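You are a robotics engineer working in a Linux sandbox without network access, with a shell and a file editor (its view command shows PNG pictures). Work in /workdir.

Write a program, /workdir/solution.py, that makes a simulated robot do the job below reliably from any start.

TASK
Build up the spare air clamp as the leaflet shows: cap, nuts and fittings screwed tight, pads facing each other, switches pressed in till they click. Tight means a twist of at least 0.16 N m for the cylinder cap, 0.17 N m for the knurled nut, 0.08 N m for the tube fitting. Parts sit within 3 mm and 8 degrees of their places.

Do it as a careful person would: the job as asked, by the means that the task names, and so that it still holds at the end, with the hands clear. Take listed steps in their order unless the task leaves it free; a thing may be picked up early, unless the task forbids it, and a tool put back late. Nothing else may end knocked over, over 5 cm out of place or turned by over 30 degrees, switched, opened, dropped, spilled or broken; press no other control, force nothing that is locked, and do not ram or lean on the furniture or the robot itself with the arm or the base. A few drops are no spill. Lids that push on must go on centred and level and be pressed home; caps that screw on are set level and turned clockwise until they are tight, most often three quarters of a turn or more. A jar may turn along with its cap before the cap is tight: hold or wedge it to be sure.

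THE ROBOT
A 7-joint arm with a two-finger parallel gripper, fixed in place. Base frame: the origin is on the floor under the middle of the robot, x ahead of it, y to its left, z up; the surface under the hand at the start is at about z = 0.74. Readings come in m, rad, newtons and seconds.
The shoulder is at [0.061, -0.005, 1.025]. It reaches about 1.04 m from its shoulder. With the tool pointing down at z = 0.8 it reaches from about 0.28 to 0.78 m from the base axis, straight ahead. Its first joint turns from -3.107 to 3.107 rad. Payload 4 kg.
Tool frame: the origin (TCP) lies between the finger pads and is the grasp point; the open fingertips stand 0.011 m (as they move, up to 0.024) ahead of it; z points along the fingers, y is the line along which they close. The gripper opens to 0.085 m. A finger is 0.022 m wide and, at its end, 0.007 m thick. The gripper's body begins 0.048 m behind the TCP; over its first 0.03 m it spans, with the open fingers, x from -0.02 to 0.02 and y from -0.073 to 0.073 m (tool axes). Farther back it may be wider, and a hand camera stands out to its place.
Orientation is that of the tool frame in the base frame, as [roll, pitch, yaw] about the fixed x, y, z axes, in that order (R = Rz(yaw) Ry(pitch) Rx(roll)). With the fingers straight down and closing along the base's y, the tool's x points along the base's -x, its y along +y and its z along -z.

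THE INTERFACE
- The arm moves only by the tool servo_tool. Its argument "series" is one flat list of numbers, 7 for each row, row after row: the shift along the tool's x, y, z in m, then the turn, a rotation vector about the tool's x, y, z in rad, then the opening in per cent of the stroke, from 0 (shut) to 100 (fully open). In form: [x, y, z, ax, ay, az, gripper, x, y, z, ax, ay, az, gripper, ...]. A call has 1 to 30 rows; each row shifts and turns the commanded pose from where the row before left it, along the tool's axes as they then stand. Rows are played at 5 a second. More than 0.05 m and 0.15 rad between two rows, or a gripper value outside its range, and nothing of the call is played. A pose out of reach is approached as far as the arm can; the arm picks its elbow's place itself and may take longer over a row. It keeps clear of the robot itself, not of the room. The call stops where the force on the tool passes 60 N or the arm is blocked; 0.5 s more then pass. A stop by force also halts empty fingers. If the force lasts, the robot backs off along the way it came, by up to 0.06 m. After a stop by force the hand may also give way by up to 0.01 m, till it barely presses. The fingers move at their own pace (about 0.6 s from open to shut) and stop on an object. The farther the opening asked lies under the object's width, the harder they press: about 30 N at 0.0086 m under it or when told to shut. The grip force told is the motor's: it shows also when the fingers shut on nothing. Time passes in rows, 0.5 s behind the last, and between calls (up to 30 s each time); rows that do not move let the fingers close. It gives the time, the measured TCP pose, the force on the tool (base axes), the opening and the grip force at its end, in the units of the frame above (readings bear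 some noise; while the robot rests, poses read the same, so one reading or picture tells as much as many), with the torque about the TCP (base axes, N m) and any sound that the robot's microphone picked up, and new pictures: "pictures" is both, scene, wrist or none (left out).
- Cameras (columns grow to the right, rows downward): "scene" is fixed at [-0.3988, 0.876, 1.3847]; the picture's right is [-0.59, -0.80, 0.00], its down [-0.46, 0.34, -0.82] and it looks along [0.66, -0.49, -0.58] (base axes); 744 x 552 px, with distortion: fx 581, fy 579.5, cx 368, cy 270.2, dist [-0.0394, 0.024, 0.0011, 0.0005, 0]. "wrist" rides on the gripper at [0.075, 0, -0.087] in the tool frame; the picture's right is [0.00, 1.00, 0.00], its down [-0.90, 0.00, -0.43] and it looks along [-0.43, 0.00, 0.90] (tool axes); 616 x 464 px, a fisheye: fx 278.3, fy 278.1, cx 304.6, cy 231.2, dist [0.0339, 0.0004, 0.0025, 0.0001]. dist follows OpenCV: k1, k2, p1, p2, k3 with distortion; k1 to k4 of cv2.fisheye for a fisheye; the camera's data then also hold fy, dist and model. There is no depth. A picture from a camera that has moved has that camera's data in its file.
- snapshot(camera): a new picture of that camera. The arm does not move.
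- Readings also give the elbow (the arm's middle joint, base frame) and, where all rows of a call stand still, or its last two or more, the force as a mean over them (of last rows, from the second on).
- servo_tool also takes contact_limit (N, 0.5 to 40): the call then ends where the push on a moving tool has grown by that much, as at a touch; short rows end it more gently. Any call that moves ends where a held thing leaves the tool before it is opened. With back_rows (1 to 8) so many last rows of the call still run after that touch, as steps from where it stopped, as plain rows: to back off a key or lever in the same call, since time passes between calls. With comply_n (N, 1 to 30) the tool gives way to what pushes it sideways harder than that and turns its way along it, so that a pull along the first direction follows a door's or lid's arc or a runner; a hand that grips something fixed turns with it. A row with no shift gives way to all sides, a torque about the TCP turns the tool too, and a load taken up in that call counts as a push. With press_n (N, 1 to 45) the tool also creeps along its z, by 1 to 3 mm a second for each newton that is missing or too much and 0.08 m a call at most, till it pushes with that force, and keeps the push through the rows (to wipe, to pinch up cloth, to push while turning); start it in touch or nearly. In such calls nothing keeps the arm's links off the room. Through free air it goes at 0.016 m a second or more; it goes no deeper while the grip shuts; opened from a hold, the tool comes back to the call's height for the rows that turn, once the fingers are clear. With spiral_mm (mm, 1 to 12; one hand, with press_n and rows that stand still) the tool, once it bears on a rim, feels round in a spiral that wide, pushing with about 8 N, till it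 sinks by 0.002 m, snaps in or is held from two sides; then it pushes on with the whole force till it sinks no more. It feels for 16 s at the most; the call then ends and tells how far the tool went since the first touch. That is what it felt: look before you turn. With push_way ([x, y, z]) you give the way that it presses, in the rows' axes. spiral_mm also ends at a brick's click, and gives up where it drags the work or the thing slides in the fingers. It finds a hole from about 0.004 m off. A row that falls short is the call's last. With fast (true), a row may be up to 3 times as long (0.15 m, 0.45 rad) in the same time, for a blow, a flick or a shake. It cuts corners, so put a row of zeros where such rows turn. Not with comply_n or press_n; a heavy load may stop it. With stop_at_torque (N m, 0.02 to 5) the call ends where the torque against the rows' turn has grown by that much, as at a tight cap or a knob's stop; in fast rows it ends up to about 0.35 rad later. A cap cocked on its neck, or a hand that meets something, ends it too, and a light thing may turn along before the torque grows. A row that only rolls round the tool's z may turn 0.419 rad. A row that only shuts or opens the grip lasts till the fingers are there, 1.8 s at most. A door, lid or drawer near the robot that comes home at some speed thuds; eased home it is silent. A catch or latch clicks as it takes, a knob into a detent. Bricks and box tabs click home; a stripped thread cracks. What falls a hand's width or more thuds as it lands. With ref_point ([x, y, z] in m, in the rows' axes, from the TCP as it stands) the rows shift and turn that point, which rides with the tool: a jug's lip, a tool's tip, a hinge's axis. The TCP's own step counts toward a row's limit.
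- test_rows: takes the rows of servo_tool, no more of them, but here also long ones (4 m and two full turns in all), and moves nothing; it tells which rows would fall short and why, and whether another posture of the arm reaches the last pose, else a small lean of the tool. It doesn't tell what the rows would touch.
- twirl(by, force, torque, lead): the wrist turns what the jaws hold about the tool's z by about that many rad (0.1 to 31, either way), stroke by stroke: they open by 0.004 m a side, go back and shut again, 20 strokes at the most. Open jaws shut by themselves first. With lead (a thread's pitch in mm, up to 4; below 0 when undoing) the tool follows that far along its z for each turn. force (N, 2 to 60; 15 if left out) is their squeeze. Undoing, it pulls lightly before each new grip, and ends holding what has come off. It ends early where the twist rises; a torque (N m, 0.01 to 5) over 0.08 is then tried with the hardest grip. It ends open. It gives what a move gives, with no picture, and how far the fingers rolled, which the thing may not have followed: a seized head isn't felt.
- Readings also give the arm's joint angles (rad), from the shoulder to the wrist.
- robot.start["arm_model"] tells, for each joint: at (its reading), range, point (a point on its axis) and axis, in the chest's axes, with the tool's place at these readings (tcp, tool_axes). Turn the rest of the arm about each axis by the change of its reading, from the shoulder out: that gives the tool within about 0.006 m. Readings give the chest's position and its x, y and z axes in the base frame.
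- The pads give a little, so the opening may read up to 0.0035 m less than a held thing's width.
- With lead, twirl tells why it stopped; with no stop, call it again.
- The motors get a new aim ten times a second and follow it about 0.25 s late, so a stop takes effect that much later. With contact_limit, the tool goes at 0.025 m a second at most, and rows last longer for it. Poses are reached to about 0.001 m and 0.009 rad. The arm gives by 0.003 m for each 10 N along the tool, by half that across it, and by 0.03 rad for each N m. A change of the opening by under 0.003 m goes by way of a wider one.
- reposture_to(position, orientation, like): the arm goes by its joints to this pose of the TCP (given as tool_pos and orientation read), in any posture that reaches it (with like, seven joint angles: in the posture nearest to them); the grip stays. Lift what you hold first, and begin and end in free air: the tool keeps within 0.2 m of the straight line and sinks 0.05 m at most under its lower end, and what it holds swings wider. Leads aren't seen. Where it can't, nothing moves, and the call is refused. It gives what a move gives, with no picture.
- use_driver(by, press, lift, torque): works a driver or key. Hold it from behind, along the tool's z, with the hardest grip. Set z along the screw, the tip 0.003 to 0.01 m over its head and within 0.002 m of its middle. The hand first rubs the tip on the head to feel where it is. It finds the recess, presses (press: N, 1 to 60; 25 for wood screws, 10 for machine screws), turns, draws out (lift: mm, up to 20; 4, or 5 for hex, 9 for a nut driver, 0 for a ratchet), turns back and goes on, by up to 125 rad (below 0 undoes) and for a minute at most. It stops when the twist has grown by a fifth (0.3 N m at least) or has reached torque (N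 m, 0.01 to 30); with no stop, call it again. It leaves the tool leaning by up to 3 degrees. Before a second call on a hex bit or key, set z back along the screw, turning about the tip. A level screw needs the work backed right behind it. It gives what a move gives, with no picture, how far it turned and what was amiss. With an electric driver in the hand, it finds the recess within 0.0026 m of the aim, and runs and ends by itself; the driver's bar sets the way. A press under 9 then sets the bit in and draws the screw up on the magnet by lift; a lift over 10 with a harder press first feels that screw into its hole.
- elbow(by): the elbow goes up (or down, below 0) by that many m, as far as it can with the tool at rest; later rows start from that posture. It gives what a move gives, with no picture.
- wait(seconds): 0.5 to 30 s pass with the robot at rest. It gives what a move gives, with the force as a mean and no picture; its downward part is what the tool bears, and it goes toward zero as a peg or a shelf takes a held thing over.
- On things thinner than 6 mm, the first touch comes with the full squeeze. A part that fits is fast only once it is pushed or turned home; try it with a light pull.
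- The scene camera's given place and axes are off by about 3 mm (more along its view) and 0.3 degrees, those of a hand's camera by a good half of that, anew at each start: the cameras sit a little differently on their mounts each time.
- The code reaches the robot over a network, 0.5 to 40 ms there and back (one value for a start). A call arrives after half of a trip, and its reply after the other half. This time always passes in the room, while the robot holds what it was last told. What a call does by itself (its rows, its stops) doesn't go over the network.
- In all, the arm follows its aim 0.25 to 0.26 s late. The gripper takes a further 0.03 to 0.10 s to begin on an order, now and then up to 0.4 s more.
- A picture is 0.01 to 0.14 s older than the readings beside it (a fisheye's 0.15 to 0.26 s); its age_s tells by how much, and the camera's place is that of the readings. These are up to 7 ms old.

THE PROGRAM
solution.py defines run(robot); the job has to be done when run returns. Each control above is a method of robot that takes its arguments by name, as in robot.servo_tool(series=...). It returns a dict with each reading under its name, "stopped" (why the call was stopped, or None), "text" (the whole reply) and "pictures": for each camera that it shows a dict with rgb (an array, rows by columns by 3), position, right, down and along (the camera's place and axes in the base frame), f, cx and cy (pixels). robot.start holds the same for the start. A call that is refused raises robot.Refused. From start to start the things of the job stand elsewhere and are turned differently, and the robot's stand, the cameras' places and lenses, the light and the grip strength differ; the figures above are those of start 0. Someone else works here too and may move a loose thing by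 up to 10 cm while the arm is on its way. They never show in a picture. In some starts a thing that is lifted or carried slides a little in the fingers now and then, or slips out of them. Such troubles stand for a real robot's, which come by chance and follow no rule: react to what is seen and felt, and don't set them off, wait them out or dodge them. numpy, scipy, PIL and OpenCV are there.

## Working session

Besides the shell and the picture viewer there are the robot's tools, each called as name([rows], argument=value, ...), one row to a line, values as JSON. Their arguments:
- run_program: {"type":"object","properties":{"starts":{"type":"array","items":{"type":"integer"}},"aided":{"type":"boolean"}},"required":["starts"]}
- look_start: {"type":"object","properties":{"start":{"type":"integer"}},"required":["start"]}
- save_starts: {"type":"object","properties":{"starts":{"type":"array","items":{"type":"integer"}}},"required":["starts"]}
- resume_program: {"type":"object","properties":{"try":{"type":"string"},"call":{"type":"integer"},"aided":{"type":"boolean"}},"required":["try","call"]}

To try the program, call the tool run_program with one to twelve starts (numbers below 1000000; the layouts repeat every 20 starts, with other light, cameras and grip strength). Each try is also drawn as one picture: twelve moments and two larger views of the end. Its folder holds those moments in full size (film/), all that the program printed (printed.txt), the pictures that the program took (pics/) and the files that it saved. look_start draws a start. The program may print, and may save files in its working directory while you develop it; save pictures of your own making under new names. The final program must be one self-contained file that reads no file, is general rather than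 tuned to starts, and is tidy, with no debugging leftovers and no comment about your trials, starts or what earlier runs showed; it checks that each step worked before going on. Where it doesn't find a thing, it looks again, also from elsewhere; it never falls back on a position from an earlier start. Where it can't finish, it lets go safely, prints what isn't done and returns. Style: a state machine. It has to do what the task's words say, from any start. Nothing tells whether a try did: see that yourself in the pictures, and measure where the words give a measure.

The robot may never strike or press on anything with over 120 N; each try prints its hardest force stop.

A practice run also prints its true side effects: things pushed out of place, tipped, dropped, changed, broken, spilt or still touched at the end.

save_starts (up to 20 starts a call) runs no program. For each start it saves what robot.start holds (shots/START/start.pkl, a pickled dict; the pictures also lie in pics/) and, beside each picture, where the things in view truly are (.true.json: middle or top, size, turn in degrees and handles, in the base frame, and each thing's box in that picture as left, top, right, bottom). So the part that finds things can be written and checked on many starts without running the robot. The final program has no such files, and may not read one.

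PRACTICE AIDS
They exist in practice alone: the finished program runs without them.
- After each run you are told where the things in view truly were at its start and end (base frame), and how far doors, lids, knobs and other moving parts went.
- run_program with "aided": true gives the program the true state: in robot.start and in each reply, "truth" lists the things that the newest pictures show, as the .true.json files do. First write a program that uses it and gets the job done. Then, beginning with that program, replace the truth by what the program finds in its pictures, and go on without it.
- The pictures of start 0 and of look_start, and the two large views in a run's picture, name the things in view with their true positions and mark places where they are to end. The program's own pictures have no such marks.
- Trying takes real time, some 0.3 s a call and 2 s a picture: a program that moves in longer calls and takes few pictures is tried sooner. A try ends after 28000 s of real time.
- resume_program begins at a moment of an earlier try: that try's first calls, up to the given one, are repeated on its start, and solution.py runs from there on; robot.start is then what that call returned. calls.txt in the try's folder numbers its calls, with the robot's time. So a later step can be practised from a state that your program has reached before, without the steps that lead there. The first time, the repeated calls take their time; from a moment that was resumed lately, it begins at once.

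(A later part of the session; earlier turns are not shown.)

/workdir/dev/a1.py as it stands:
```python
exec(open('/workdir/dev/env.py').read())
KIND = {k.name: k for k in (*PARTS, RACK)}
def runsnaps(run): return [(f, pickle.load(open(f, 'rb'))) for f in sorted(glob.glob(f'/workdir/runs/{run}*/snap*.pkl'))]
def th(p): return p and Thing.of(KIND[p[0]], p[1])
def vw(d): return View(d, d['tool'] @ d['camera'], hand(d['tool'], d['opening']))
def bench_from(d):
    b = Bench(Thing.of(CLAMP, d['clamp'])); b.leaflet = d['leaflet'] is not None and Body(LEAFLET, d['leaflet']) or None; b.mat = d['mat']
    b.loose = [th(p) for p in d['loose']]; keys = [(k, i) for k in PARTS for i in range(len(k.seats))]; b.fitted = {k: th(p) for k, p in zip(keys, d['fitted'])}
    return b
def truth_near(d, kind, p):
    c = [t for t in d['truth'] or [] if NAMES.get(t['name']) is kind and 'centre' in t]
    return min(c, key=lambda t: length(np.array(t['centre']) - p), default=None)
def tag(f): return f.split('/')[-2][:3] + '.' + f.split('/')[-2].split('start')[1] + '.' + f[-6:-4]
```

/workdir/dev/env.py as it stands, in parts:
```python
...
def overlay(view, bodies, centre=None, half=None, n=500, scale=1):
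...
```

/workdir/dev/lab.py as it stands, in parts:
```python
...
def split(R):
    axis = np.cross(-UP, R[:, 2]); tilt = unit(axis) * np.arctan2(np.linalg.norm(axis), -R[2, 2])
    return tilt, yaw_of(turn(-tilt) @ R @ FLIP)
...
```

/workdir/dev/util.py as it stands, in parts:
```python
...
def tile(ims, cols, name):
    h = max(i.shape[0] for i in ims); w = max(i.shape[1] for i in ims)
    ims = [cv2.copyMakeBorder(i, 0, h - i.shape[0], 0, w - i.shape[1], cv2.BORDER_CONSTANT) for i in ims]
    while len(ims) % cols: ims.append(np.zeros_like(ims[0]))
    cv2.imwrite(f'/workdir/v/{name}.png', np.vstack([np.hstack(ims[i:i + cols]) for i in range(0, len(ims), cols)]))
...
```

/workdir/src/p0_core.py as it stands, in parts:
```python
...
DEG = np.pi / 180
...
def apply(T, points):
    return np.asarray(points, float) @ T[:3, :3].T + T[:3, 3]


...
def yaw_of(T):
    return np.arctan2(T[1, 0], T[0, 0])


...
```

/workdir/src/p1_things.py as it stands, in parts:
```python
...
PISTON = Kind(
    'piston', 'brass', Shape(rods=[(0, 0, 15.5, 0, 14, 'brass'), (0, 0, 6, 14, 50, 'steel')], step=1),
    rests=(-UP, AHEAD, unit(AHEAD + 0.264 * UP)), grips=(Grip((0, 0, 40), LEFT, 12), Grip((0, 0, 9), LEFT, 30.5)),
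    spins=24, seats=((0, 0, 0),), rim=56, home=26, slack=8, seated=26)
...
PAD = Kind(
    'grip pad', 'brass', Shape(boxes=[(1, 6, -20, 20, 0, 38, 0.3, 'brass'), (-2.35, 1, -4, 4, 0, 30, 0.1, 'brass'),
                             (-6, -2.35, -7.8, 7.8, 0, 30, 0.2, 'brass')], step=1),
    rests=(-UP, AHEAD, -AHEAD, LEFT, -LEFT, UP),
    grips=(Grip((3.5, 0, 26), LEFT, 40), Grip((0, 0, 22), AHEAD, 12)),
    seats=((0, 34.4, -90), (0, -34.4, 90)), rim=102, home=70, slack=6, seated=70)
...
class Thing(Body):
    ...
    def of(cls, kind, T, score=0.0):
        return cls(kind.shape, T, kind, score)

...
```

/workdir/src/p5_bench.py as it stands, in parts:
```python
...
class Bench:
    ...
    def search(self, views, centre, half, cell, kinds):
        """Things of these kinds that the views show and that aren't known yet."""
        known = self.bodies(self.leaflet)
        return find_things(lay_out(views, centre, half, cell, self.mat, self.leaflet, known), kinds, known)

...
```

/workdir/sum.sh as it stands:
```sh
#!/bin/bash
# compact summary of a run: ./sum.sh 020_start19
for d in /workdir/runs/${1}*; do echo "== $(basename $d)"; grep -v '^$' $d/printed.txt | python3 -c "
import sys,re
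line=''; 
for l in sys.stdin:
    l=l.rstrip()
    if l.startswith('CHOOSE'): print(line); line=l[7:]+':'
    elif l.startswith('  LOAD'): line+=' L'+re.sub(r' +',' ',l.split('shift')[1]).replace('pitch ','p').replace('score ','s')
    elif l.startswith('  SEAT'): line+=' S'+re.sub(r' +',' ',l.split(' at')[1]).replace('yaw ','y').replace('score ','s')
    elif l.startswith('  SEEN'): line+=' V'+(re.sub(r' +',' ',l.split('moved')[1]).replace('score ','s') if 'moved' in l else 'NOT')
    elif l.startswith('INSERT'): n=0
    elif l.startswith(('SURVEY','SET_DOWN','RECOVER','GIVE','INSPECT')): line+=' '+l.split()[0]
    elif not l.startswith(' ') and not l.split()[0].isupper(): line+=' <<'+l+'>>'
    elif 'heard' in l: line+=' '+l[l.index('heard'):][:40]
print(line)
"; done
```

run_program(starts=[1,5,7,10,13,17,2,3,12,14,39,26], aided=true)

```text
start 1: the program ran to its end; ended at 2733 s after 1565 calls; force stops 0; side effects: none; picture: runs/021_start1/film.png
truly, at the start (base frame, m): brass piston middle [0.408, 0.317, 0.765], turned 167.0 degrees; piston spring middle [0.257, 0.55, 0.747], turned 90.0 degrees; clamp jaw middle [0.156, 0.628, 0.767], turned -158.0 degrees; grip pad middle [0.571, 0.401, 0.759], turned -148.0 degrees; clamp jaw middle [0.21, 0.811, 0.767], turned -79.0 degrees; grip pad middle [0.53, 0.493, 0.759], turned 107.0 degrees; cylinder cap middle [0.144, 0.73, 0.747], turned -52.0 degrees; knurled nut middle [0.267, 0.709, 0.747], turned 107.0 degrees; tube fitting middle [0.414, 0.424, 0.755], turned 36.0 degrees; reed switch middle [0.334, 0.401, 0.759], turned -45.0 degrees; knurled nut middle [0.258, 0.656, 0.747], turned 136.0 degrees; tube fitting middle [0.466, 0.468, 0.755], turned -6.0 degrees; reed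 switch middle [0.363, 0.373, 0.759], turned -45.0 degrees; red lead middle [0.59, 0.203, 0.743]; grey lead middle [0.656, 0.137, 0.743]; red plug middle [0.681, 0.264, 0.746], turned -45.0 degrees
truly, at the end (base frame, m): brass piston middle [0.384, 0.578, 0.791], turned -176.0 degrees; clamp jaw middle [0.34, 0.621, 0.815], turned 133.0 degrees; grip pad middle [0.409, 0.554, 0.829], turned -47.0 degrees; clamp jaw middle [0.428, 0.534, 0.815], turned -46.0 degrees; grip pad middle [0.359, 0.601, 0.829], turned 133.0 degrees; cylinder cap middle [0.384, 0.578, 0.795], turned -80.0 degrees; knurled nut middle [0.439, 0.523, 0.803], turned -54.0 degrees; tube fitting middle [0.317, 0.556, 0.778], turned -7.0 degrees; reed switch middle [0.425, 0.592, 0.783], turned -44.0 degrees; knurled nut middle [0.329, 0.633, 0.803], turned -67.0 degrees; tube fitting middle [0.363, 0.511, 0.778], turned 69.0 degrees; reed switch middle [0.398, 0.619, 0.783], turned -45.0 degrees; leaflet middle [0.538, 0.767, 0.873], turned -43.0 degrees; red plug middle [0.65, 0.295, 0.746], turned -45.0 degrees

start 5: the program ran to its end; ended at 987 s after 517 calls; force stops 0; side effects: none; picture: runs/021_start5/film.png
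truly, at the start (base frame, m): brass piston middle [0.123, 0.556, 0.765], turned -44.0 degrees; piston spring middle [0.06, 0.571, 0.747], turned -154.0 degrees; clamp jaw middle [0.147, 0.731, 0.767], turned 135.0 degrees; grip pad middle [0.47, 0.464, 0.759], turned -156.0 degrees; clamp jaw middle [0.305, 0.739, 0.767], turned 84.0 degrees; grip pad middle [0.449, 0.43, 0.759], turned 44.0 degrees; cylinder cap middle [0.027, 0.697, 0.747], turned 92.0 degrees; knurled nut middle [0.363, 0.421, 0.747], turned 86.0 degrees; tube fitting middle [0.089, 0.638, 0.755], turned -116.0 degrees; reed switch middle [0.228, 0.436, 0.759], turned -45.0 degrees; knurled nut middle [0.38, 0.68, 0.747], turned -167.0 degrees; tube fitting middle [0.428, 0.381, 0.755], turned -102.0 degrees; reed switch middle [0.257, 0.408, 0.759], turned -45.0 degrees; red lead middle [0.484, 0.239, 0.743]; red plug middle [0.544, 0.33, 0.746], turned -45.0 degrees; red plug middle [0.575, 0.299, 0.746], turned -45.0 degrees
truly, at the end (base frame, m): brass piston middle [0.278, 0.613, 0.791], turned -63.0 degrees; clamp jaw middle [0.234, 0.657, 0.815], turned 135.0 degrees; grip pad middle [0.302, 0.588, 0.829], turned -45.0 degrees; clamp jaw middle [0.322, 0.569, 0.815], turned -45.0 degrees; grip pad middle [0.254, 0.638, 0.829], turned 135.0 degrees; cylinder cap middle [0.278, 0.613, 0.795], turned 73.0 degrees; knurled nut middle [0.223, 0.668, 0.803], turned 133.0 degrees; tube fitting middle [0.257, 0.547, 0.778], turned -164.0 degrees; reed switch middle [0.319, 0.627, 0.783], turned -44.0 degrees; knurled nut middle [0.333, 0.558, 0.803], turned -164.0 degrees; tube fitting middle [0.211, 0.592, 0.778], turned -101.0 degrees; reed switch middle [0.292, 0.654, 0.783], turned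 -46.0 degrees; leaflet middle [0.461, 0.796, 0.873], turned -45.0 degrees; red plug middle [0.544, 0.33, 0.746], turned -45.0 degrees

start 7: the program ran to its end; ended at 1096 s after 572 calls; force stops 0; side effects: none; picture: runs/021_start7/film.png
truly, at the start (base frame, m): brass piston middle [0.36, 0.458, 0.765], turned -140.0 degrees; piston spring middle [0.625, 0.471, 0.747], turned 155.0 degrees; clamp jaw middle [0.648, 0.283, 0.767], turned -113.0 degrees; grip pad middle [0.45, 0.0, 0.759], turned 154.0 degrees; clamp jaw middle [0.723, 0.5, 0.767], turned 152.0 degrees; grip pad middle [0.621, 0.418, 0.759], turned -23.0 degrees; cylinder cap middle [0.423, 0.378, 0.747], turned -79.0 degrees; knurled nut middle [0.58, 0.015, 0.747], turned 108.0 degrees; tube fitting middle [0.584, 0.155, 0.748], turned -170.0 degrees; reed switch middle [0.37, 0.197, 0.759], turned -90.0 degrees; knurled nut middle [0.414, 0.14, 0.747], turned -140.0 degrees; tube fitting middle [0.519, -0.013, 0.755], turned -161.0 degrees; reed switch middle [0.37, 0.157, 0.759], turned -90.0 degrees
truly, at the end (base frame, m): brass piston middle [0.53, 0.287, 0.791], turned -154.0 degrees; clamp jaw middle [0.53, 0.349, 0.815], turned 90.0 degrees; grip pad middle [0.529, 0.253, 0.829], turned -90.0 degrees; clamp jaw middle [0.529, 0.225, 0.815], turned -90.0 degrees; grip pad middle [0.53, 0.321, 0.829], turned 91.0 degrees; cylinder cap middle [0.53, 0.287, 0.795], turned -43.0 degrees; knurled nut middle [0.53, 0.365, 0.803], turned 165.0 degrees; tube fitting middle [0.468, 0.255, 0.778], turned 36.0 degrees; reed switch middle [0.569, 0.268, 0.783], turned -91.0 degrees; knurled nut middle [0.53, 0.209, 0.803], turned -80.0 degrees; tube fitting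 middle [0.468, 0.319, 0.778], turned -160.0 degrees; reed switch middle [0.569, 0.306, 0.783], turned -90.0 degrees; leaflet middle [0.799, 0.214, 0.873], turned -90.0 degrees; red plug middle [0.518, -0.101, 0.746], turned -90.0 degrees

start 10: the program ran to its end; ended at 1092 s after 567 calls; force stops 0; side effects: none; picture: runs/021_start10/film.png
truly, at the start (base frame, m): brass piston middle [0.356, 0.464, 0.765], turned 116.0 degrees; piston spring middle [0.361, 0.342, 0.747], turned -96.0 degrees; clamp jaw middle [0.419, 0.39, 0.767], turned -12.0 degrees; grip pad middle [0.421, -0.054, 0.759], turned 135.0 degrees; clamp jaw middle [0.649, 0.506, 0.767], turned -58.0 degrees; grip pad middle [0.668, -0.061, 0.759], turned 50.0 degrees; cylinder cap middle [0.539, 0.395, 0.747], turned 164.0 degrees; knurled nut middle [0.619, 0.171, 0.747], turned 97.0 degrees; tube fitting middle [0.413, 0.295, 0.755], turned -59.0 degrees; reed switch middle [0.37, 0.147, 0.759], turned -90.0 degrees; knurled nut middle [0.488, 0.021, 0.747], turned 16.0 degrees; tube fitting middle [0.65, 0.215, 0.755], turned -19.0 degrees; reed switch middle [0.37, 0.107, 0.759], turned -90.0 degrees; red plug middle [0.518, -0.151, 0.746], turned -90.0 degrees; red lead middle [0.411, -0.173, 0.743]; red plug middle [0.518, -0.195, 0.746], turned -90.0 degrees
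truly, at the end (base frame, m): brass piston middle [0.53, 0.237, 0.791], turned 83.0 degrees; clamp jaw middle [0.53, 0.3, 0.815], turned 90.0 degrees; grip pad middle [0.53, 0.202, 0.829], turned -90.0 degrees; clamp jaw middle [0.53, 0.175, 0.815], turned -90.0 degrees; grip pad middle [0.53, 0.272, 0.829], turned 90.0 degrees; cylinder cap middle [0.53, 0.237, 0.795], turned 147.0 degrees; knurled nut middle [0.53, 0.159, 0.803], turned -41.0 degrees; tube fitting middle [0.468, 0.269, 0.778], turned -87.0 degrees; reed switch middle [0.569, 0.218, 0.783], turned -90.0 degrees; knurled nut middle [0.53, 0.315, 0.803], turned 70.0 degrees; tube fitting middle [0.468, 0.205, 0.778], turned -169.0 degrees; reed switch middle [0.569, 0.256, 0.783], turned -91.0 degrees; leaflet middle [0.789, 0.192, 0.873], turned -91.0 degrees; red plug middle [0.518, -0.151, 0.746], turned -90.0 degrees

start 13: the program ran to its end; ended at 1028 s after 534 calls; force stops 0; side effects: none; picture: runs/021_start13/film.png
truly, at the start (base frame, m): brass piston middle [0.155, 0.497, 0.765], turned 70.0 degrees; piston spring middle [0.344, 0.629, 0.747], turned 176.0 degrees; clamp jaw middle [-0.029, 0.586, 0.767], turned -58.0 degrees; grip pad middle [0.388, 0.442, 0.759], turned -61.0 degrees; clamp jaw middle [0.064, 0.529, 0.767], turned -74.0 degrees; grip pad middle [0.305, 0.665, 0.759], turned 120.0 degrees; cylinder cap middle [0.21, 0.676, 0.747], turned 16.0 degrees; knurled nut middle [0.435, 0.51, 0.747], turned 175.0 degrees; tube fitting middle [0.356, 0.421, 0.748], turned -135.0 degrees; reed switch middle [0.228, 0.366, 0.759], turned -45.0 degrees; knurled nut middle [0.407, 0.402, 0.747], turned 115.0 degrees; tube fitting middle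 [0.242, 0.289, 0.755], turned -67.0 degrees; reed switch middle [0.257, 0.337, 0.759], turned -45.0 degrees; red lead middle [0.484, 0.168, 0.743]; red plug middle [0.544, 0.259, 0.746], turned -45.0 degrees
truly, at the end (base frame, m): brass piston middle [0.278, 0.542, 0.791], turned 63.0 degrees; clamp jaw middle [0.322, 0.499, 0.815], turned -46.0 degrees; grip pad middle [0.303, 0.519, 0.829], turned -46.0 degrees; clamp jaw middle [0.234, 0.586, 0.815], turned 135.0 degrees; grip pad middle [0.253, 0.567, 0.829], turned 135.0 degrees; cylinder cap middle [0.278, 0.542, 0.795], turned -20.0 degrees; knurled nut middle [0.223, 0.598, 0.803], turned -152.0 degrees; tube fitting middle [0.257, 0.476, 0.778], turned 100.0 degrees; reed switch middle [0.292, 0.583, 0.783], turned -44.0 degrees; knurled nut middle [0.333, 0.487, 0.803], turned -91.0 degrees; tube fitting middle [0.211, 0.521, 0.778], turned -80.0 degrees; reed switch middle [0.319, 0.556, 0.783], turned -46.0 degrees; leaflet middle [0.451, 0.735, 0.873], turned -46.0 degrees; red plug middle [0.544, 0.259, 0.746], turned -45.0 degrees

start 17: the program ran to its end; ended at 1036 s after 536 calls; force stops 0; side effects: none; picture: runs/021_start17/film.png
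truly, at the start (base frame, m): brass piston middle [0.068, 0.599, 0.765], turned -15.0 degrees; piston spring middle [0.322, 0.344, 0.747], turned -108.0 degrees; clamp jaw middle [0.319, 0.662, 0.767], turned -37.0 degrees; grip pad middle [0.479, 0.498, 0.759], turned -161.0 degrees; clamp jaw middle [0.157, 0.658, 0.767], turned -44.0 degrees; grip pad middle [0.457, 0.311, 0.759], turned 140.0 degrees; cylinder cap middle [0.243, 0.823, 0.747], turned -89.0 degrees; knurled nut middle [0.404, 0.582, 0.747], turned -47.0 degrees; tube fitting middle [0.182, 0.455, 0.755], turned 124.0 degrees; reed switch middle [0.264, 0.33, 0.759], turned -45.0 degrees; knurled nut middle [0.144, 0.58, 0.747], turned 112.0 degrees; tube fitting middle [0.344, 0.604, 0.748], turned 137.0 degrees; reed switch middle [0.292, 0.302, 0.759], turned -45.0 degrees; red lead middle [0.519, 0.132, 0.743]; red plug middle [0.579, 0.224, 0.746], turned -45.0 degrees; red plug middle [0.61, 0.193, 0.746], turned -45.0 degrees
truly, at the end (base frame, m): brass piston middle [0.313, 0.507, 0.791], turned -43.0 degrees; clamp jaw middle [0.358, 0.463, 0.815], turned -45.0 degrees; grip pad middle [0.338, 0.483, 0.829], turned -45.0 degrees; clamp jaw middle [0.269, 0.551, 0.815], turned 135.0 degrees; grip pad middle [0.288, 0.531, 0.829], turned 135.0 degrees; cylinder cap middle [0.313, 0.507, 0.795], turned 97.0 degrees; knurled nut middle [0.258, 0.562, 0.803], turned -7.0 degrees; tube fitting middle [0.247, 0.486, 0.778], turned 96.0 degrees; reed switch middle [0.354, 0.521, 0.783], turned -44.0 degrees; knurled nut middle [0.368, 0.452, 0.803], turned -40.0 degrees; tube fitting middle [0.292, 0.441, 0.778], turned -82.0 degrees; reed switch middle [0.327, 0.548, 0.783], turned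 -44.0 degrees; leaflet middle [0.496, 0.69, 0.873], turned -45.0 degrees; red plug middle [0.579, 0.224, 0.746], turned -45.0 degrees

start 2: the program ran to its end; ended at 1425 s after 655 calls; force stops 0; side effects: none; picture: runs/021_start2/film.png
truly, at the start (base frame, m): brass piston middle [0.305, 0.281, 0.765], turned -37.0 degrees; piston spring middle [0.525, 0.55, 0.747], turned 33.0 degrees; clamp jaw middle [0.57, 0.455, 0.767], turned -101.0 degrees; grip pad middle [0.368, 0.321, 0.759], turned -42.0 degrees; clamp jaw middle [0.415, 0.459, 0.767], turned 173.0 degrees; grip pad middle [0.719, 0.081, 0.759], turned 144.0 degrees; cylinder cap middle [0.33, 0.504, 0.747], turned -74.0 degrees; knurled nut middle [0.343, 0.052, 0.747], turned 7.0 degrees; tube fitting middle [0.441, 0.164, 0.755], turned 114.0 degrees; reed switch middle [0.37, 0.197, 0.759], turned -90.0 degrees; knurled nut middle [0.448, 0.082, 0.747], turned 162.0 degrees; tube fitting middle [0.476, 0.004, 0.755], turned -118.0 degrees; reed switch middle [0.37, 0.157, 0.759], turned -90.0 degrees; red plug middle [0.518, -0.101, 0.746], turned -90.0 degrees; red lead middle [0.411, -0.123, 0.743]
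truly, at the end (base frame, m): clamp jaw middle [0.529, 0.225, 0.815], turned -91.0 degrees; grip pad middle [0.53, 0.322, 0.829], turned 89.0 degrees; clamp jaw middle [0.53, 0.35, 0.815], turned 90.0 degrees; grip pad middle [0.53, 0.26, 0.821], turned 89.0 degrees; cylinder cap middle [0.53, 0.287, 0.795], turned -103.0 degrees; knurled nut middle [0.53, 0.209, 0.803], turned 172.0 degrees; tube fitting middle [0.441, 0.164, 0.755], turned 114.0 degrees; reed switch middle [0.37, 0.197, 0.759], turned -90.0 degrees; knurled nut middle [0.53, 0.365, 0.803], turned -152.0 degrees; tube fitting middle [0.476, 0.004, 0.755], turned -118.0 degrees; reed switch middle [0.37, 0.157, 0.759], turned -90.0 degrees; contact bridge middle [0.485, 0.758, 0.755], turned -90.0 degrees; finger guard middle [0.585, 0.763, 0.749], turned -92.0 degrees; contact bridge middle [0.445, 0.758, 0.755], turned -90.0 degrees; contact bridge middle [0.405, 0.758, 0.755], turned -90.0 degrees; leaflet middle [0.786, 0.355, 0.873], turned -91.0 degrees

start 3: the program ran to its end; ended at 1016 s after 513 calls; force stops 0; side effects: none; picture: runs/021_start3/film.png
truly, at the start (base frame, m): brass piston middle [0.496, 0.513, 0.765], turned -119.0 degrees; piston spring middle [0.423, 0.165, 0.747], turned 13.0 degrees; clamp jaw middle [0.64, 0.276, 0.767], turned -106.0 degrees; grip pad middle [0.617, 0.474, 0.759], turned -41.0 degrees; clamp jaw middle [0.605, 0.561, 0.767], turned -122.0 degrees; grip pad middle [0.348, 0.069, 0.759], turned -118.0 degrees; cylinder cap middle [0.39, 0.553, 0.747], turned 8.0 degrees; knurled nut middle [0.479, 0.132, 0.747], turned 85.0 degrees; tube fitting middle [0.353, 0.384, 0.755], turned -141.0 degrees; reed switch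 middle [0.37, 0.247, 0.759], turned -90.0 degrees; knurled nut middle [0.531, 0.089, 0.747], turned 42.0 degrees; tube fitting middle [0.43, 0.397, 0.755], turned -41.0 degrees; reed switch middle [0.37, 0.207, 0.759], turned -90.0 degrees; red lead middle [0.411, -0.073, 0.743]; red plug middle [0.518, -0.051, 0.746], turned -90.0 degrees
truly, at the end (base frame, m): brass piston middle [0.53, 0.337, 0.791], turned -129.0 degrees; clamp jaw middle [0.53, 0.4, 0.815], turned 90.0 degrees; grip pad middle [0.529, 0.303, 0.829], turned -89.0 degrees; clamp jaw middle [0.53, 0.276, 0.815], turned -89.0 degrees; grip pad middle [0.529, 0.372, 0.829], turned 90.0 degrees; cylinder cap middle [0.53, 0.337, 0.795], turned -13.0 degrees; knurled nut middle [0.53, 0.415, 0.803], turned 130.0 degrees; tube fitting middle [0.468, 0.369, 0.778], turned 162.0 degrees; reed switch middle [0.569, 0.318, 0.783], turned -91.0 degrees; knurled nut middle [0.53, 0.259, 0.803], turned 85.0 degrees; tube fitting middle [0.468, 0.305, 0.778], turned -40.0 degrees; reed switch middle [0.569, 0.356, 0.783], turned -90.0 degrees; leaflet middle [0.789, 0.361, 0.873], turned -92.0 degrees; red plug middle [0.518, -0.051, 0.746], turned -90.0 degrees

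start 12: the program ran to its end; ended at 961 s after 500 calls; force stops 0; side effects: none; picture: runs/021_start12/film.png
truly, at the start (base frame, m): brass piston middle [0.129, 0.779, 0.765], turned 36.0 degrees; piston spring middle [0.407, 0.396, 0.747], turned -162.0 degrees; clamp jaw middle [0.046, 0.7, 0.767], turned 125.0 degrees; grip pad middle [0.025, 0.554, 0.759], turned -3.0 degrees; clamp jaw middle [0.118, 0.668, 0.767], turned -152.0 degrees; grip pad middle [0.228, 0.714, 0.759], turned -76.0 degrees; cylinder cap middle [0.288, 0.652, 0.747], turned 137.0 degrees; knurled nut middle [0.365, 0.449, 0.747], turned 57.0 degrees; tube fitting middle [0.418, 0.336, 0.755], turned 44.0 degrees; reed switch middle [0.193, 0.401, 0.759], turned -45.0 degrees; knurled nut middle [0.376, 0.303, 0.747], turned 136.0 degrees; tube fitting middle [0.066, 0.616, 0.755], turned 117.0 degrees; reed switch middle [0.221, 0.373, 0.759], turned -45.0 degrees; red lead middle [0.449, 0.203, 0.743]; red plug middle [0.508, 0.295, 0.746], turned -45.0 degrees; red plug middle [0.54, 0.264, 0.746], turned -45.0 degrees
truly, at the end (base frame, m): brass piston middle [0.243, 0.578, 0.791], turned 18.0 degrees; clamp jaw middle [0.198, 0.622, 0.815], turned 135.0 degrees; grip pad middle [0.217, 0.602, 0.829], turned 135.0 degrees; clamp jaw middle [0.286, 0.534, 0.815], turned -45.0 degrees; grip pad middle [0.267, 0.554, 0.829], turned -45.0 degrees; cylinder cap middle [0.243, 0.578, 0.795], turned 164.0 degrees; knurled nut middle [0.298, 0.523, 0.803], turned -76.0 degrees; tube fitting middle [0.221, 0.511, 0.778], turned 42.0 degrees; reed switch middle [0.284, 0.592, 0.783], turned -44.0 degrees; knurled nut middle [0.187, 0.633, 0.803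], turned -168.0 degrees; tube fitting middle [0.176, 0.556, 0.778], turned 73.0 degrees; reed switch middle [0.257, 0.619, 0.783], turned -44.0 degrees; leaflet middle [0.429, 0.724, 0.873], turned -49.0 degrees; red plug middle [0.508, 0.295, 0.746], turned -45.0 degrees

start 14: the program ran to its end; ended at 1302 s after 678 calls; force stops 0; side effects: none; picture: runs/021_start14/film.png
truly, at the start (base frame, m): brass piston middle [0.105, 0.534, 0.765], turned 102.0 degrees; piston spring middle [0.474, 0.512, 0.747], turned 163.0 degrees; clamp jaw middle [0.128, 0.631, 0.767], turned -179.0 degrees; grip pad middle [0.199, 0.543, 0.759], turned 168.0 degrees; clamp jaw middle [0.17, 0.764, 0.767], turned -38.0 degrees; grip pad middle [0.488, 0.426, 0.759], turned 92.0 degrees; cylinder cap middle [0.098, 0.717, 0.747], turned -1.0 degrees; knurled nut middle [0.392, 0.42, 0.747], turned -74.0 degrees; tube fitting middle [0.047, 0.683, 0.755], turned 61.0 degrees; reed switch middle [0.264, 0.401, 0.759], turned -45.0 degrees; knurled nut middle [0.34, 0.405, 0.747], turned 130.0 degrees; tube fitting middle [0.196, 0.707, 0.755], turned 57.0 degrees; reed switch middle [0.292, 0.373, 0.759], turned -45.0 degrees
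truly, at the end (base frame, m): brass piston middle [0.314, 0.578, 0.791], turned 79.0 degrees; clamp jaw middle [0.27, 0.622, 0.815], turned 135.0 degrees; grip pad middle [0.338, 0.553, 0.829], turned -45.0 degrees; clamp jaw middle [0.357, 0.534, 0.815], turned -45.0 degrees; grip pad middle [0.289, 0.603, 0.829], turned 135.0 degrees; cylinder cap middle [0.313, 0.578, 0.795], turned -25.0 degrees; knurled nut middle [0.368, 0.523, 0.803], turned 174.0 degrees; tube fitting middle [0.247, 0.556, 0.778], turned 18.0 degrees; reed switch middle [0.354, 0.592, 0.783], turned -46.0 degrees; knurled nut middle [0.258, 0.633, 0.803], turned 172.0 degrees; tube fitting middle [0.292, 0.511, 0.778], turned 26.0 degrees; reed switch middle [0.327, 0.619, 0.783], turned -46.0 degrees; leaflet middle [0.493, 0.717, 0.873], turned -49.0 degrees; red plug middle [0.579, 0.295, 0.746], turned -45.0 degrees

start 39: the program ran to its end; ended at 1634 s after 859 calls; force stops 0; side effects: none; picture: runs/021_start39/film.png
truly, at the start (base frame, m): brass piston middle [0.499, 0.544, 0.765], turned -160.0 degrees; piston spring middle [0.413, 0.204, 0.747], turned -83.0 degrees; clamp jaw middle [0.552, 0.461, 0.767], turned -115.0 degrees; grip pad middle [0.468, 0.084, 0.759], turned -92.0 degrees; clamp jaw middle [0.402, 0.361, 0.767], turned 172.0 degrees; grip pad middle [0.378, 0.004, 0.759], turned -155.0 degrees; cylinder cap middle [0.518, 0.138, 0.747], turned 82.0 degrees; knurled nut middle [0.523, 0.011, 0.747], turned -166.0 degrees; tube fitting middle [0.627, 0.085, 0.755], turned 80.0 degrees; reed switch middle [0.37, 0.197, 0.759], turned -90.0 degrees; knurled nut middle [0.607, 0.151, 0.747], turned -50.0 degrees; tube fitting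 middle [0.313, 0.28, 0.755], turned -99.0 degrees; reed switch middle [0.37, 0.157, 0.759], turned -90.0 degrees
truly, at the end (base frame, m): brass piston middle [0.53, 0.287, 0.791], turned 167.0 degrees; clamp jaw middle [0.53, 0.226, 0.815], turned -91.0 degrees; grip pad middle [0.531, 0.322, 0.829], turned 91.0 degrees; clamp jaw middle [0.53, 0.349, 0.815], turned 91.0 degrees; grip pad middle [0.53, 0.253, 0.829], turned -91.0 degrees; cylinder cap middle [0.53, 0.287, 0.795], turned 54.0 degrees; knurled nut middle [0.53, 0.365, 0.803], turned -111.0 degrees; tube fitting middle [0.468, 0.255, 0.778], turned 63.0 degrees; reed switch middle [0.569, 0.268, 0.784], turned -89.0 degrees; knurled nut middle [0.53, 0.209, 0.803], turned 18.0 degrees; tube fitting middle [0.468, 0.319, 0.778], turned -141.0 degrees; reed switch middle [0.569, 0.306, 0.783], turned -91.0 degrees; leaflet middle [0.776, 0.274, 0.873], turned -88.0 degrees; red plug middle [0.518, -0.101, 0.746], turned -90.0 degrees

start 26: the program ran to its end; ended at 937 s after 483 calls; force stops 0; side effects: none; picture: runs/021_start26/film.png
truly, at the start (base frame, m): brass piston middle [0.341, 0.335, 0.765], turned 153.0 degrees; piston spring middle [0.553, 0.42, 0.747], turned 172.0 degrees; clamp jaw middle [0.264, 0.355, 0.767], turned 44.0 degrees; grip pad middle [0.448, 0.455, 0.759], turned 153.0 degrees; clamp jaw middle [0.351, 0.467, 0.767], turned -81.0 degrees; grip pad middle [0.701, 0.215, 0.759], turned 103.0 degrees; cylinder cap middle [0.462, 0.686, 0.747], turned 173.0 degrees; knurled nut middle [0.562, 0.046, 0.747], turned 111.0 degrees; tube fitting middle [0.241, 0.485, 0.755], turned 77.0 degrees; reed switch middle [0.441, 0.153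, 0.759], turned -45.0 degrees; knurled nut middle [0.615, 0.348, 0.747], turned 165.0 degrees; tube fitting middle [0.546, 0.171, 0.748], turned 9.0 degrees; reed switch middle [0.469, 0.125, 0.759], turned -45.0 degrees; contact bridge middle [0.069, 0.575, 0.755], turned -45.0 degrees; contact bridge middle [0.097, 0.603, 0.755], turned -45.0 degrees; contact bridge middle [0.125, 0.631, 0.755], turned -45.0 degrees
truly, at the end (base frame, m): brass piston middle [0.491, 0.33, 0.791], turned 145.0 degrees; piston spring middle [0.553, 0.42, 0.747], turned 172.0 degrees; clamp jaw middle [0.264, 0.355, 0.767], turned 44.0 degrees; grip pad middle [0.448, 0.455, 0.759], turned 153.0 degrees; clamp jaw middle [0.351, 0.467, 0.767], turned -81.0 degrees; grip pad middle [0.701, 0.215, 0.759], turned 103.0 degrees; cylinder cap middle [0.462, 0.686, 0.747], turned 173.0 degrees; knurled nut middle [0.562, 0.046, 0.747], turned 111.0 degrees; tube fitting middle [0.241, 0.485, 0.755], turned 77.0 degrees; reed switch middle [0.441, 0.153, 0.759], turned -45.0 degrees; knurled nut middle [0.615, 0.348, 0.747], turned 165.0 degrees; tube fitting middle [0.546, 0.171, 0.748], turned 9.0 degrees; reed switch middle [0.469, 0.125, 0.759], turned -45.0 degrees; leaflet middle [0.67, 0.497, 0.873], turned -44.0 degrees
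```

```bash
cd /workdir; cat > sum2.sh <<'E'
#!/bin/bash
# only the parts with incidents
for d in /workdir/runs/${1}*; do b=$(basename $d); /workdir/sum.sh "${b}/" 2>/dev/null | sed "1s/.*/== $b/" | grep '==\|<<\|NOT\|CRASH' | sed 's/ V\[[^]]*\] s[0-9.]*/ V/g; s/ L [-0-9.]* s[0-9.]*/ L/g; s/ S\[[^]]*\] y[-0-9.]* s[0-9.]*/ S/g; s/RECOVER /R /g; s/SURVEY/SV/g; s/ is missing or out of reach; looking again./ missing/g' | cut -c1-${2:-260}; done
E
chmod +x sum2.sh; sed -i 's#runs/${1}\*; do#runs/${1%/}$([[ $1 == */ ]] || echo "*"); do#' sum.sh; ./sum2.sh 021
```

```text
== 021_start1
knurled nut t304: V L <<screw: the knurled nut does not get tight>> R SV INSPECT S
knurled nut t614: V <<screw: the knurled nut does not get tight>> R SV INSPECT S
knurled nut t915: V <<screw: the knurled nut does not get tight>> R SV INSPECT S
knurled nut t1464: V L <<screw: the knurled nut does not get tight>> R SV INSPECT S
knurled nut t1764: V <<screw: the knurled nut does not get tight>> R SV INSPECT S
None t2730: <<The air clamp is built up.>>
== 021_start10
tube fitting t737: V <<pick: the fingers missed the tube fitting>> R SV
None t1090: <<The air clamp is built up.>>
== 021_start12
None t959: <<The air clamp is built up.>>
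== 021_start13
None t1026: <<The air clamp is built up.>>
== 021_start14
knurled nut t293: V L <<screw: the knurled nut does not get tight>> R SV INSPECT S
None t1300: <<The air clamp is built up.>>
== 021_start17
None t1033: <<The air clamp is built up.>>
== 021_start2
grip pad t717: V L S NOT S NOT S NOT <<check: the grip pad is not seen in its place>> R SV
grip pad t1132: SV INSPECT S NOT S NOT
grip pad t1405: SV GIVE_UP <<Not done: grip pad 2, tube fitting 1, tube fitting 2, reed switch 1, reed switch 2.>>
== 021_start26
piston t35: V L S NOT S NOT S NOT <<check: the piston is not seen in its place>> R SV INSPECT S
piston t147: V <<pick: the fingers missed the piston>> R SV
piston t313: VNOT <<The piston is not where it was; looking again.>> SV
piston t451: VNOT <<The piston is not where it was; looking again.>> SV
piston t584: VNOT <<The piston is not where it was; looking again.>> SV
piston t643: VNOT <<The piston is not where it was; looking again.>> SV
piston t729: VNOT <<The piston is not where it was; looking again.>> SV
piston t777: VNOT <<The piston is not where it was; looking again.>> SV
piston t864: V <<pick: the hand did not get there>> R SV
piston t924: SV GIVE_UP <<Not done: piston 1, spring 1, cylinder cap 1, jaw 1, jaw 2, knurled nut 1, knurled nut 2, grip pad 1, grip pad 2, tube fitting 1, tube fitting 2, reed switch 1, reed switch 2.>>
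== 021_start3
spring t102: V <<pick: the fingers missed the spring>> R SV
None t1014: <<The air clamp is built up.>>
== 021_start39
piston t37: V <<pick: the fingers missed the piston>> R SV
piston t109: V L S NOT S
knurled nut t346: V L <<screw: the knurled nut does not get tight>> R SV INSPECT S
knurled nut t643: V <<screw: the knurled nut does not get tight>> R SV INSPECT S
None t1632: <<The air clamp is built up.>>
== 021_start5
piston t35: V L S NOT S
None t985: <<The air clamp is built up.>>
== 021_start7
piston t37: V <<pick: the fingers missed the piston>> R SV
None t1094: <<The air clamp is built up.>>
```

```bash
cd /workdir && cat > dev/tq.py <<'E'
import re,glob,sys
for f in sorted(glob.glob(f'/workdir/runs/{sys.argv[1]}*/printed.txt')):
    L=[l for l in open(f) if l.strip()]; cur=None; out=[]
    for l in L:
        if not l.startswith(' '):
            w=l.split()
            if w[0].isupper(): cur=[w[0],' '.join(w[1:-1]),[]]; out.append(cur)
        elif ' Tz' in l and cur:
            m=re.search(r'n(\d+) p\[(.*?)\].*?Tz(\S+) o(\S+)/(\S+)',l)
            cur[2].append((int(m.group(1)),float(m.group(3)),float(m.group(4)),float(m.group(5)),m.group(2).split()[-1]))
    print(f.split('/')[-2], 'force', max(x[3] for s,k,r in out for x in r))
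    for s,k,r in out:
        if s=='SCREW' and (len(sys.argv)<3 or sys.argv[2] in k): print('  ',k[-4:],len(r),'z',r[-1][4],' '.join(f'{x[1]*100:.0f}' for x in r[-int(sys.argv[3]) if len(sys.argv)>3 else -16:]))
E
python3 dev/tq.py 021 nut 30
```

```text
021_start1 force 23.7
    nut 122 z 83.4 10 3 10 15 9 11 1 10 18 5 9 1 11 18 5 8 4 11 20 8 13 3 7 15 5 12 0 10 16 11
    nut 122 z 83.8 0 19 3 20 15 12 -4 8 15 16 4 16 2 11 14 4 9 5 18 14 6 10 9 16 15 6 18 6 14 0
    nut 122 z 84.7 8 18 13 6 19 5 9 6 -4 12 7 -1 5 -2 16 4 20 10 3 12 8 17 4 -6 18 8 17 9 -2 17
    nut 102 z 83.5 12 22 11 -12 21 14 18 12 -7 19 13 2 8 -3 19 14 15 13 1 17 15 24 16 -3 20 8 26 7 2 25
    nut 119 z 84.1 15 5 11 17 2 8 14 5 9 14 0 9 19 6 6 23 5 3 15 7 6 20 9 7 20 9 -4 18 7 0
    nut 119 z 83.5 5 21 15 7 17 18 6 15 10 4 19 14 1 18 7 7 22 12 9 17 16 5 19 18 9 17 12 8 18 18
    nut 240 z 84.2 9 1 16 10 4 20 12 -3 21 9 -3 21 5 -5 23 11 0 21 14 -2 20 9 -4 26 12 1 22 12 -1 23
021_start10 force 44.6
    nut 51 z 82.2 2 0 -1 -3 -2 3 1 1 0 -1 -2 -5 2 -2 -4 -2 1 0 -1 -2 0 1 -1 6 8 4 31 8 34 42
    nut 50 z 84.7 -2 0 1 -6 1 2 -5 -3 4 -4 -6 4 2 7 0 2 -5 1 -6 -2 -1 5 -4 4 6 19 24 23 20 32
021_start12 force 40.7
    nut 50 z 83.5 -1 -2 3 -1 0 -1 2 1 -1 0 -3 1 -1 -6 -1 -1 3 -1 1 3 3 0 1 8 12 15 13 27 35 35
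    nut 49 z 84.2 1 4 -4 2 4 4 -1 4 3 -5 5 -2 1 1 -1 -2 4 -2 -1 5 -2 1 2 3 3 8 22 22 13 28
021_start13 force 43.6
    nut 51 z 84.4 -4 -2 2 -2 1 0 0 -1 2 1 -2 2 -1 -4 2 -3 -1 -3 0 0 4 1 5 9 7 26 14 6 24 30
    nut 52 z 84. 3 3 -5 2 0 2 1 -2 3 2 -1 4 -2 2 -5 -3 2 1 -4 -1 3 2 4 -1 6 17 19 28 37 29
021_start14 force 29.6
    nut 122 z 83.6 6 14 8 14 18 10 25 6 18 13 12 20 13 9 23 7 21 7 7 25 8 19 9 10 20 8 3 11 10 22
    nut 52 z 83.9 0 -6 3 -10 -4 -6 -2 -2 4 5 1 7 -3 -7 -8 -1 5 -7 6 31 17 28 13 0 19 18 14 12 4 25
    nut 57 z 82.3 1 -3 -4 -3 -2 -2 0 1 -2 3 5 -1 5 3 3 0 3 1 4 9 10 4 15 23 10 4 24 15 -9 26
021_start17 force 43.5
    nut 53 z 84.1 2 -1 0 -3 1 -2 4 -2 0 -4 -5 -3 0 -3 -2 1 0 4 2 0 0 0 3 4 11 3 20 34 35 25
    nut 55 z 83.7 -1 4 1 1 1 -2 -6 2 -4 -1 -1 1 -2 0 0 1 -3 2 5 4 9 17 15 18 7 41 45 17 16 36
021_start2 force 39.6
    nut 55 z 83.2 1 1 3 4 -3 -2 5 1 0 2 3 -1 -2 -3 2 3 -3 0 0 3 3 2 4 20 30 5 16 24 1 28
    nut 53 z 82.7 -2 3 5 1 1 4 -3 -1 0 3 -3 -3 3 -5 -3 -4 5 -4 0 -3 6 13 14 18 10 26 29 16 5 32
021_start26 force 22.2
021_start3 force 38.8
    nut 52 z 85.7 1 1 0 -1 -2 -6 4 2 -1 -2 -3 0 0 3 -1 -1 -4 0 5 1 4 -2 4 -1 3 10 1 22 26 35
    nut 50 z 83.3 -2 -2 4 -4 3 5 1 -1 -4 0 -1 1 2 1 1 -1 -1 -4 1 0 3 0 2 8 15 26 14 11 32 34
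021_start39 force 23.8
    nut 122 z 83.5 -3 6 0 13 14 2 3 -1 14 10 0 11 4 22 14 -16 5 2 22 5 1 14 -1 16 12 4 9 0 11 13
    nut 122 z 83. 1 6 6 10 20 3 20 10 3 20 6 22 9 0 19 7 23 0 6 19 6 2 11 7 17 8 19 9 2 17
    nut 69 z 83.1 2 3 26 17 9 4 4 21 17 24 9 4 18 9 21 7 -2 19 12 24 -4 -1 21 16 23 13 -2 19 9 25
    nut 59 z 82.9 2 2 1 1 1 -5 -1 4 -3 2 3 1 4 -1 -5 7 9 19 7 10 25 18 3 26 17 8 18 12 4 22
021_start5 force 32.7
    nut 58 z 82.4 -1 -1 1 -3 2 2 -3 -1 1 4 4 -3 0 -4 -2 -2 -3 2 5 13 15 14 8 20 31 3 26 21 -2 37
    nut 58 z 82.4 1 -2 -4 -3 0 -2 2 -1 -4 -4 2 3 -4 -1 1 4 -3 -1 5 6 20 17 3 21 27 11 25 11 2 29
021_start7 force 36.8
    nut 54 z 83.6 -4 -3 2 0 -4 1 0 -1 1 0 3 4 1 0 -1 5 -2 2 0 7 9 9 17 17 9 29 27 13 18 22
    nut 55 z 83.8 2 0 2 -6 0 -5 1 -2 -4 0 -1 -1 -1 1 1 3 -1 3 -1 6 8 13 14 11 9 41 11 7 38 25
```

```bash
cd /workdir && ./sum.sh 021_start2/ | grep -A3 -B3 'pad' | cut -c1-250; grep -v '^$' runs/021_start2/printed.txt | grep -n 'pad\|snap\|GRASP' | sed -n '/APPROACH grip/,$p' | head -40 | cut -c1-200
```

```text
jaw t284: V[-0.2 -0. 0. ] s0.43 L -0.3 s0.46 S[ -0.5 -62. 48. ] y-0.5 s0.61
knurled nut t319: V[-0.6 0.5 0. ] s0.70 L -1.1 s0.76 S[ 0. 78. 55.6] y0.0 s0.72
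knurled nut t502: V[0.3 0.2 0. ] s0.81 L -0.3 s0.48 S[ 0. -78. 55.5] y0.0 s0.75
grip pad t679: V[-0. 0.8 0. ] s0.72 L -0.3 s0.44 S[-0.1 35. 69.6] y0.0 s0.81
grip pad t717: V[-0.2 0.3 0. ] s0.54 L -0.5 s0.36 S NOT S NOT S NOT <<check: the grip pad is not seen in its place>> RECOVER SURVEY
grip pad t794: SURVEY
grip pad t854: SURVEY
grip pad t914: SURVEY
grip pad t974: SURVEY
grip pad t1034: SURVEY
grip pad t1081: SURVEY
grip pad t1132: SURVEY INSPECT S NOT S NOT
grip pad t1213: SURVEY
grip pad t1246: SURVEY
grip pad t1295: SURVEY
grip pad t1356: SURVEY
grip pad t1405: SURVEY GIVE_UP <<Not done: grip pad 2, tube fitting 1, tube fitting 2, reed switch 1, reed switch 2.>>
385:APPROACH grip pad t679
387:    snap 27
388:  SEEN grip pad moved[-0.   0.8  0. ] score 0.72
389:  GRASP[-164.5   36.5   42.5] lean -0 open 56 cost 0.5 goal None
390:PICK grip pad t684
398:ALIGN grip pad t695
400:    snap 28
401:  LOAD grip pad shift -0.3 score 0.44
402:INSERT grip pad t701
408:RELEASE grip pad t712
412:CHECK grip pad t716
413:    snap 29
414:  SEAT grip pad at[-0.1 35.  69.6] yaw 0.0 score 0.81
415:CHOOSE grip pad t717
416:APPROACH grip pad t717
418:    snap 30
419:  SEEN grip pad moved[-0.2  0.3  0. ] score 0.54
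420:  GRASP[ 199.  -212.5   42.9] lean 8 open 48 cost 4.3 goal None
421:PICK grip pad t723
429:ALIGN grip pad t734
431:    snap 31
432:  LOAD grip pad shift -0.5 score 0.36
433:INSERT grip pad t739
439:RELEASE grip pad t750
443:CHECK grip pad t754
444:    snap 32
445:  SEAT grip pad at NOT
447:    snap 33
448:  SEAT grip pad at NOT
450:    snap 34
451:  SEAT grip pad at NOT
452:check: the grip pad is not seen in its place
453:RECOVER grip pad t764
456:SURVEY grip pad t767
458:    snap 35
460:    snap 36
462:    snap 37
464:    snap 38
466:    snap 39
468:    snap 40
```

```bash
cd /workdir && for s in 10 1; do grep -v '^$' runs/021_start$s/printed.txt | awk '/^SCREW knurled/{c++} c==1' | sed -n '1,3p;36,44p' | sed 's/foot\[[^]]*\]//' | cut -c1-110; done; awk '$2>465 && $2<490' runs/021_start10/calls.txt | tr '\n' ';'; echo;  awk '$2>450 && $2<470' runs/021_start1/calls.txt | tr '\n' ';'
```

```text
SCREW knurled nut t358
    t359 n5 p[ 0.1 78.2 89.7]  e[-0.   0.2  1.1] F[1.2, 0.5, 3.6] Tz0.06 o23.1/43.6 
    t360 n1 p[-0.1 77.9 87.3]  e[-0.2 -0.1 -1.3] F[0.8, -0.6, -0.1] Tz0.01 o31.3/0.0 
    t465 n8 p[-0.2 77.9 83.7]  e[-0.2 -0.1 -0.6] F[-2.7, -1.8, 0.3] Tz-0.02 o23.5/43.8 
    t468 n8 p[-0.5 77.5 83.6]  e[-0.5 -0.5 -0.5] F[-0.8, -2.9, 0.5] Tz-0.04 o23.5/43.8 
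    t472 n8 p[-0.2 77.9 83.7]  e[-0.2 -0.1 -0.3] F[-0.6, 1.0, -0.7] Tz-0.02 o23.5/43.4 
    t474 n6 p[-0.2 77.9 84.3]  e[-0.2 -0.1  0.4] F[0.6, -1.6, -0.1] Tz0.01 o23.5/43.8 
    t475 n1 p[-0.2 77.9 84.3]  e[-0.2 -0.1  0.4] F[0.4, -3.2, -0.4] Tz0.0 o23.5/43.9 
    t477 n1 p[-0.3 77.9 84.3]  e[-0.3 -0.1  0.4] F[0.8, 0.2, 0.1] Tz-0.01 o23.5/44.2 
    t477 n1 p[-0.3 77.9 84.2]  e[-0.3 -0.1  0.4] F[0.0, -1.1, 2.6] Tz-0.02 o23.5/44.2 
    t480 n6 p[-0.1 78.  83.4]  e[-0.1  0.  -0.4] F[-0.8, -1.8, 3.0] Tz0.0 o24.0/43.6 
    t481 n1 p[-0.1 78.  83.4]  e[-0.1  0.  -0.4] F[0.0, -0.1, 1.4] Tz0.01 o24.0/43.6 
SCREW knurled nut t338
    t339 n5 p[-0.4 77.9 90.1]  e[-0.7  0.3  4.4] F[-0.2, 0.2, 3.7] Tz0.03 o23.1/22.6 
    t341 n1 p[-0.5 77.8 90. ]  e[-0.7  0.2  4.3] F[0.3, -0.5, 0.1] Tz-0.02 o31.8/0.1 
    t448 n8 p[-0.  78.4 85.1]  e[-0.3  0.3  0.3] F[0.9, 2.0, -0.5] Tz0.0 o24.3/22.6 
    t452 n8 p[-0.  78.3 84.7]  e[-0.2  0.2  0.1] F[1.0, 3.4, -0.4] Tz0.01 o24.3/22.6 
    t455 n8 p[-0.1 78.4 85.3]  e[-0.3  0.2  0.9] F[1.0, -0.3, 2.5] Tz-0.02 o23.7/23.0 
    t458 n8 p[-0.2 78.1 84.6]  e[-0.2 -0.1  0.3] F[0.8, 0.9, -0.2] Tz-0.03 o23.2/22.5 
    t462 n8 p[ 0.1 78.6 84.2]  e[-0.4  0.5  0.1] F[1.5, 3.0, -0.6] Tz0.03 o23.2/22.5 
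    t465 n8 p[-0.2 77.9 83.7]  e[-0.1 -0.2 -0.3] F[2.8, 3.3, 0.4] Tz0.0 o23.5/22.4 
    t468 n7 p[-0.1 78.6 84.9]  e[-0.5  0.4  1. ] F[2.1, 2.9, 1.4] Tz0.0 o24.2/23.2 
    t469 n1 p[-0.1 78.5 84.8]  e[-0.4  0.3  0.9] F[1.9, 2.2, 0.9] Tz0.0 o24.2/22.6 
    t469 n1 p[ 0.1 78.5 84.8]  e[-0.3  0.4  0.9] F[1.0, 3.7, 0.8] Tz0.02 o24.2/22.9 
225 465.4 s servo_tool;226 468.5 s servo_tool;227 471.6 s servo_tool;228 474.3 s servo_tool;229 475.1 s servo_tool;230 476.6 s servo_tool;231 477.3 s servo_tool;232 479.9 s servo_tool;233 480.6 s servo_tool;234 481.4 s servo_tool;235 482.1 s servo_tool;236 482.9 s servo_tool;237 483.6 s servo_tool;238 486.2 s servo_tool;239 487.0 s servo_tool;240 487.7 s servo_tool;241 488.5 s servo_tool;242 489.2 s servo_tool;
217 451.6 s servo_tool;218 454.9 s servo_tool;219 458.2 s servo_tool;220 461.7 s servo_tool;221 465.0 s servo_tool;222 467.9 s servo_tool;223 468.6 s servo_tool;224 469.4 s servo_tool;
```

```bash
cd /workdir && cat > dev/t17.py <<'E'
exec(open('/workdir/dev/a1.py').read())
ims=[]
S=runsnaps('021_start2/')
for i in (30,31,32):
    f,d=S[i]; v=vw(d)
    T=th(d['target']) if i==30 else Thing.of(PAD,d['tool']@d['load'][1]) if i==31 else Thing.of(PAD,d['seat'])
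    t=truth_near(d,PAD,T.middle); print(t, yaw_of(T.pose)/DEG)
    ims.append(overlay(v,[T],T.middle,0.04,330))
for s in (26,39,5):
    f,d=[x for x in runsnaps(f'021_start{s}/') if x[1]['state']=='CHECK'][0]; T=Thing.of(PISTON,d['seat'])
    ims.append(overlay(vw(d),[T],apply(d['clamp'],(0,0,0.055)),0.03,330))
tile(ims,3,'a')
E
sed -i "s#glob.glob(f'/workdir/runs/{run}\*/snap\*.pkl')#glob.glob(f'/workdir/runs/{run}snap*.pkl' if run[-1] == '/' else f'/workdir/runs/{run}*/snap*.pkl')#" dev/a1.py; python3 dev/t17.py
```

```text
{'name': 'grip pad', 'centre': [0.719, 0.081, 0.759], 'size': [0.012, 0.04, 0.038], 'yaw': 144.0, 'tilt': 0, 'foot_top_z': [0.74, 0.778]} 143.915005486382
{'name': 'grip pad', 'centre': [0.527, 0.259, 0.879], 'size': [0.012, 0.04, 0.038], 'yaw': 90.0, 'tilt': 0, 'foot_top_z': [0.86, 0.898]} 89.4853114458338
{'name': 'grip pad', 'centre': [0.53, 0.26, 0.821], 'size': [0.012, 0.04, 0.038], 'yaw': 89.0, 'tilt': 2, 'foot_top_z': [0.801, 0.84]} 89.14395149828012
```

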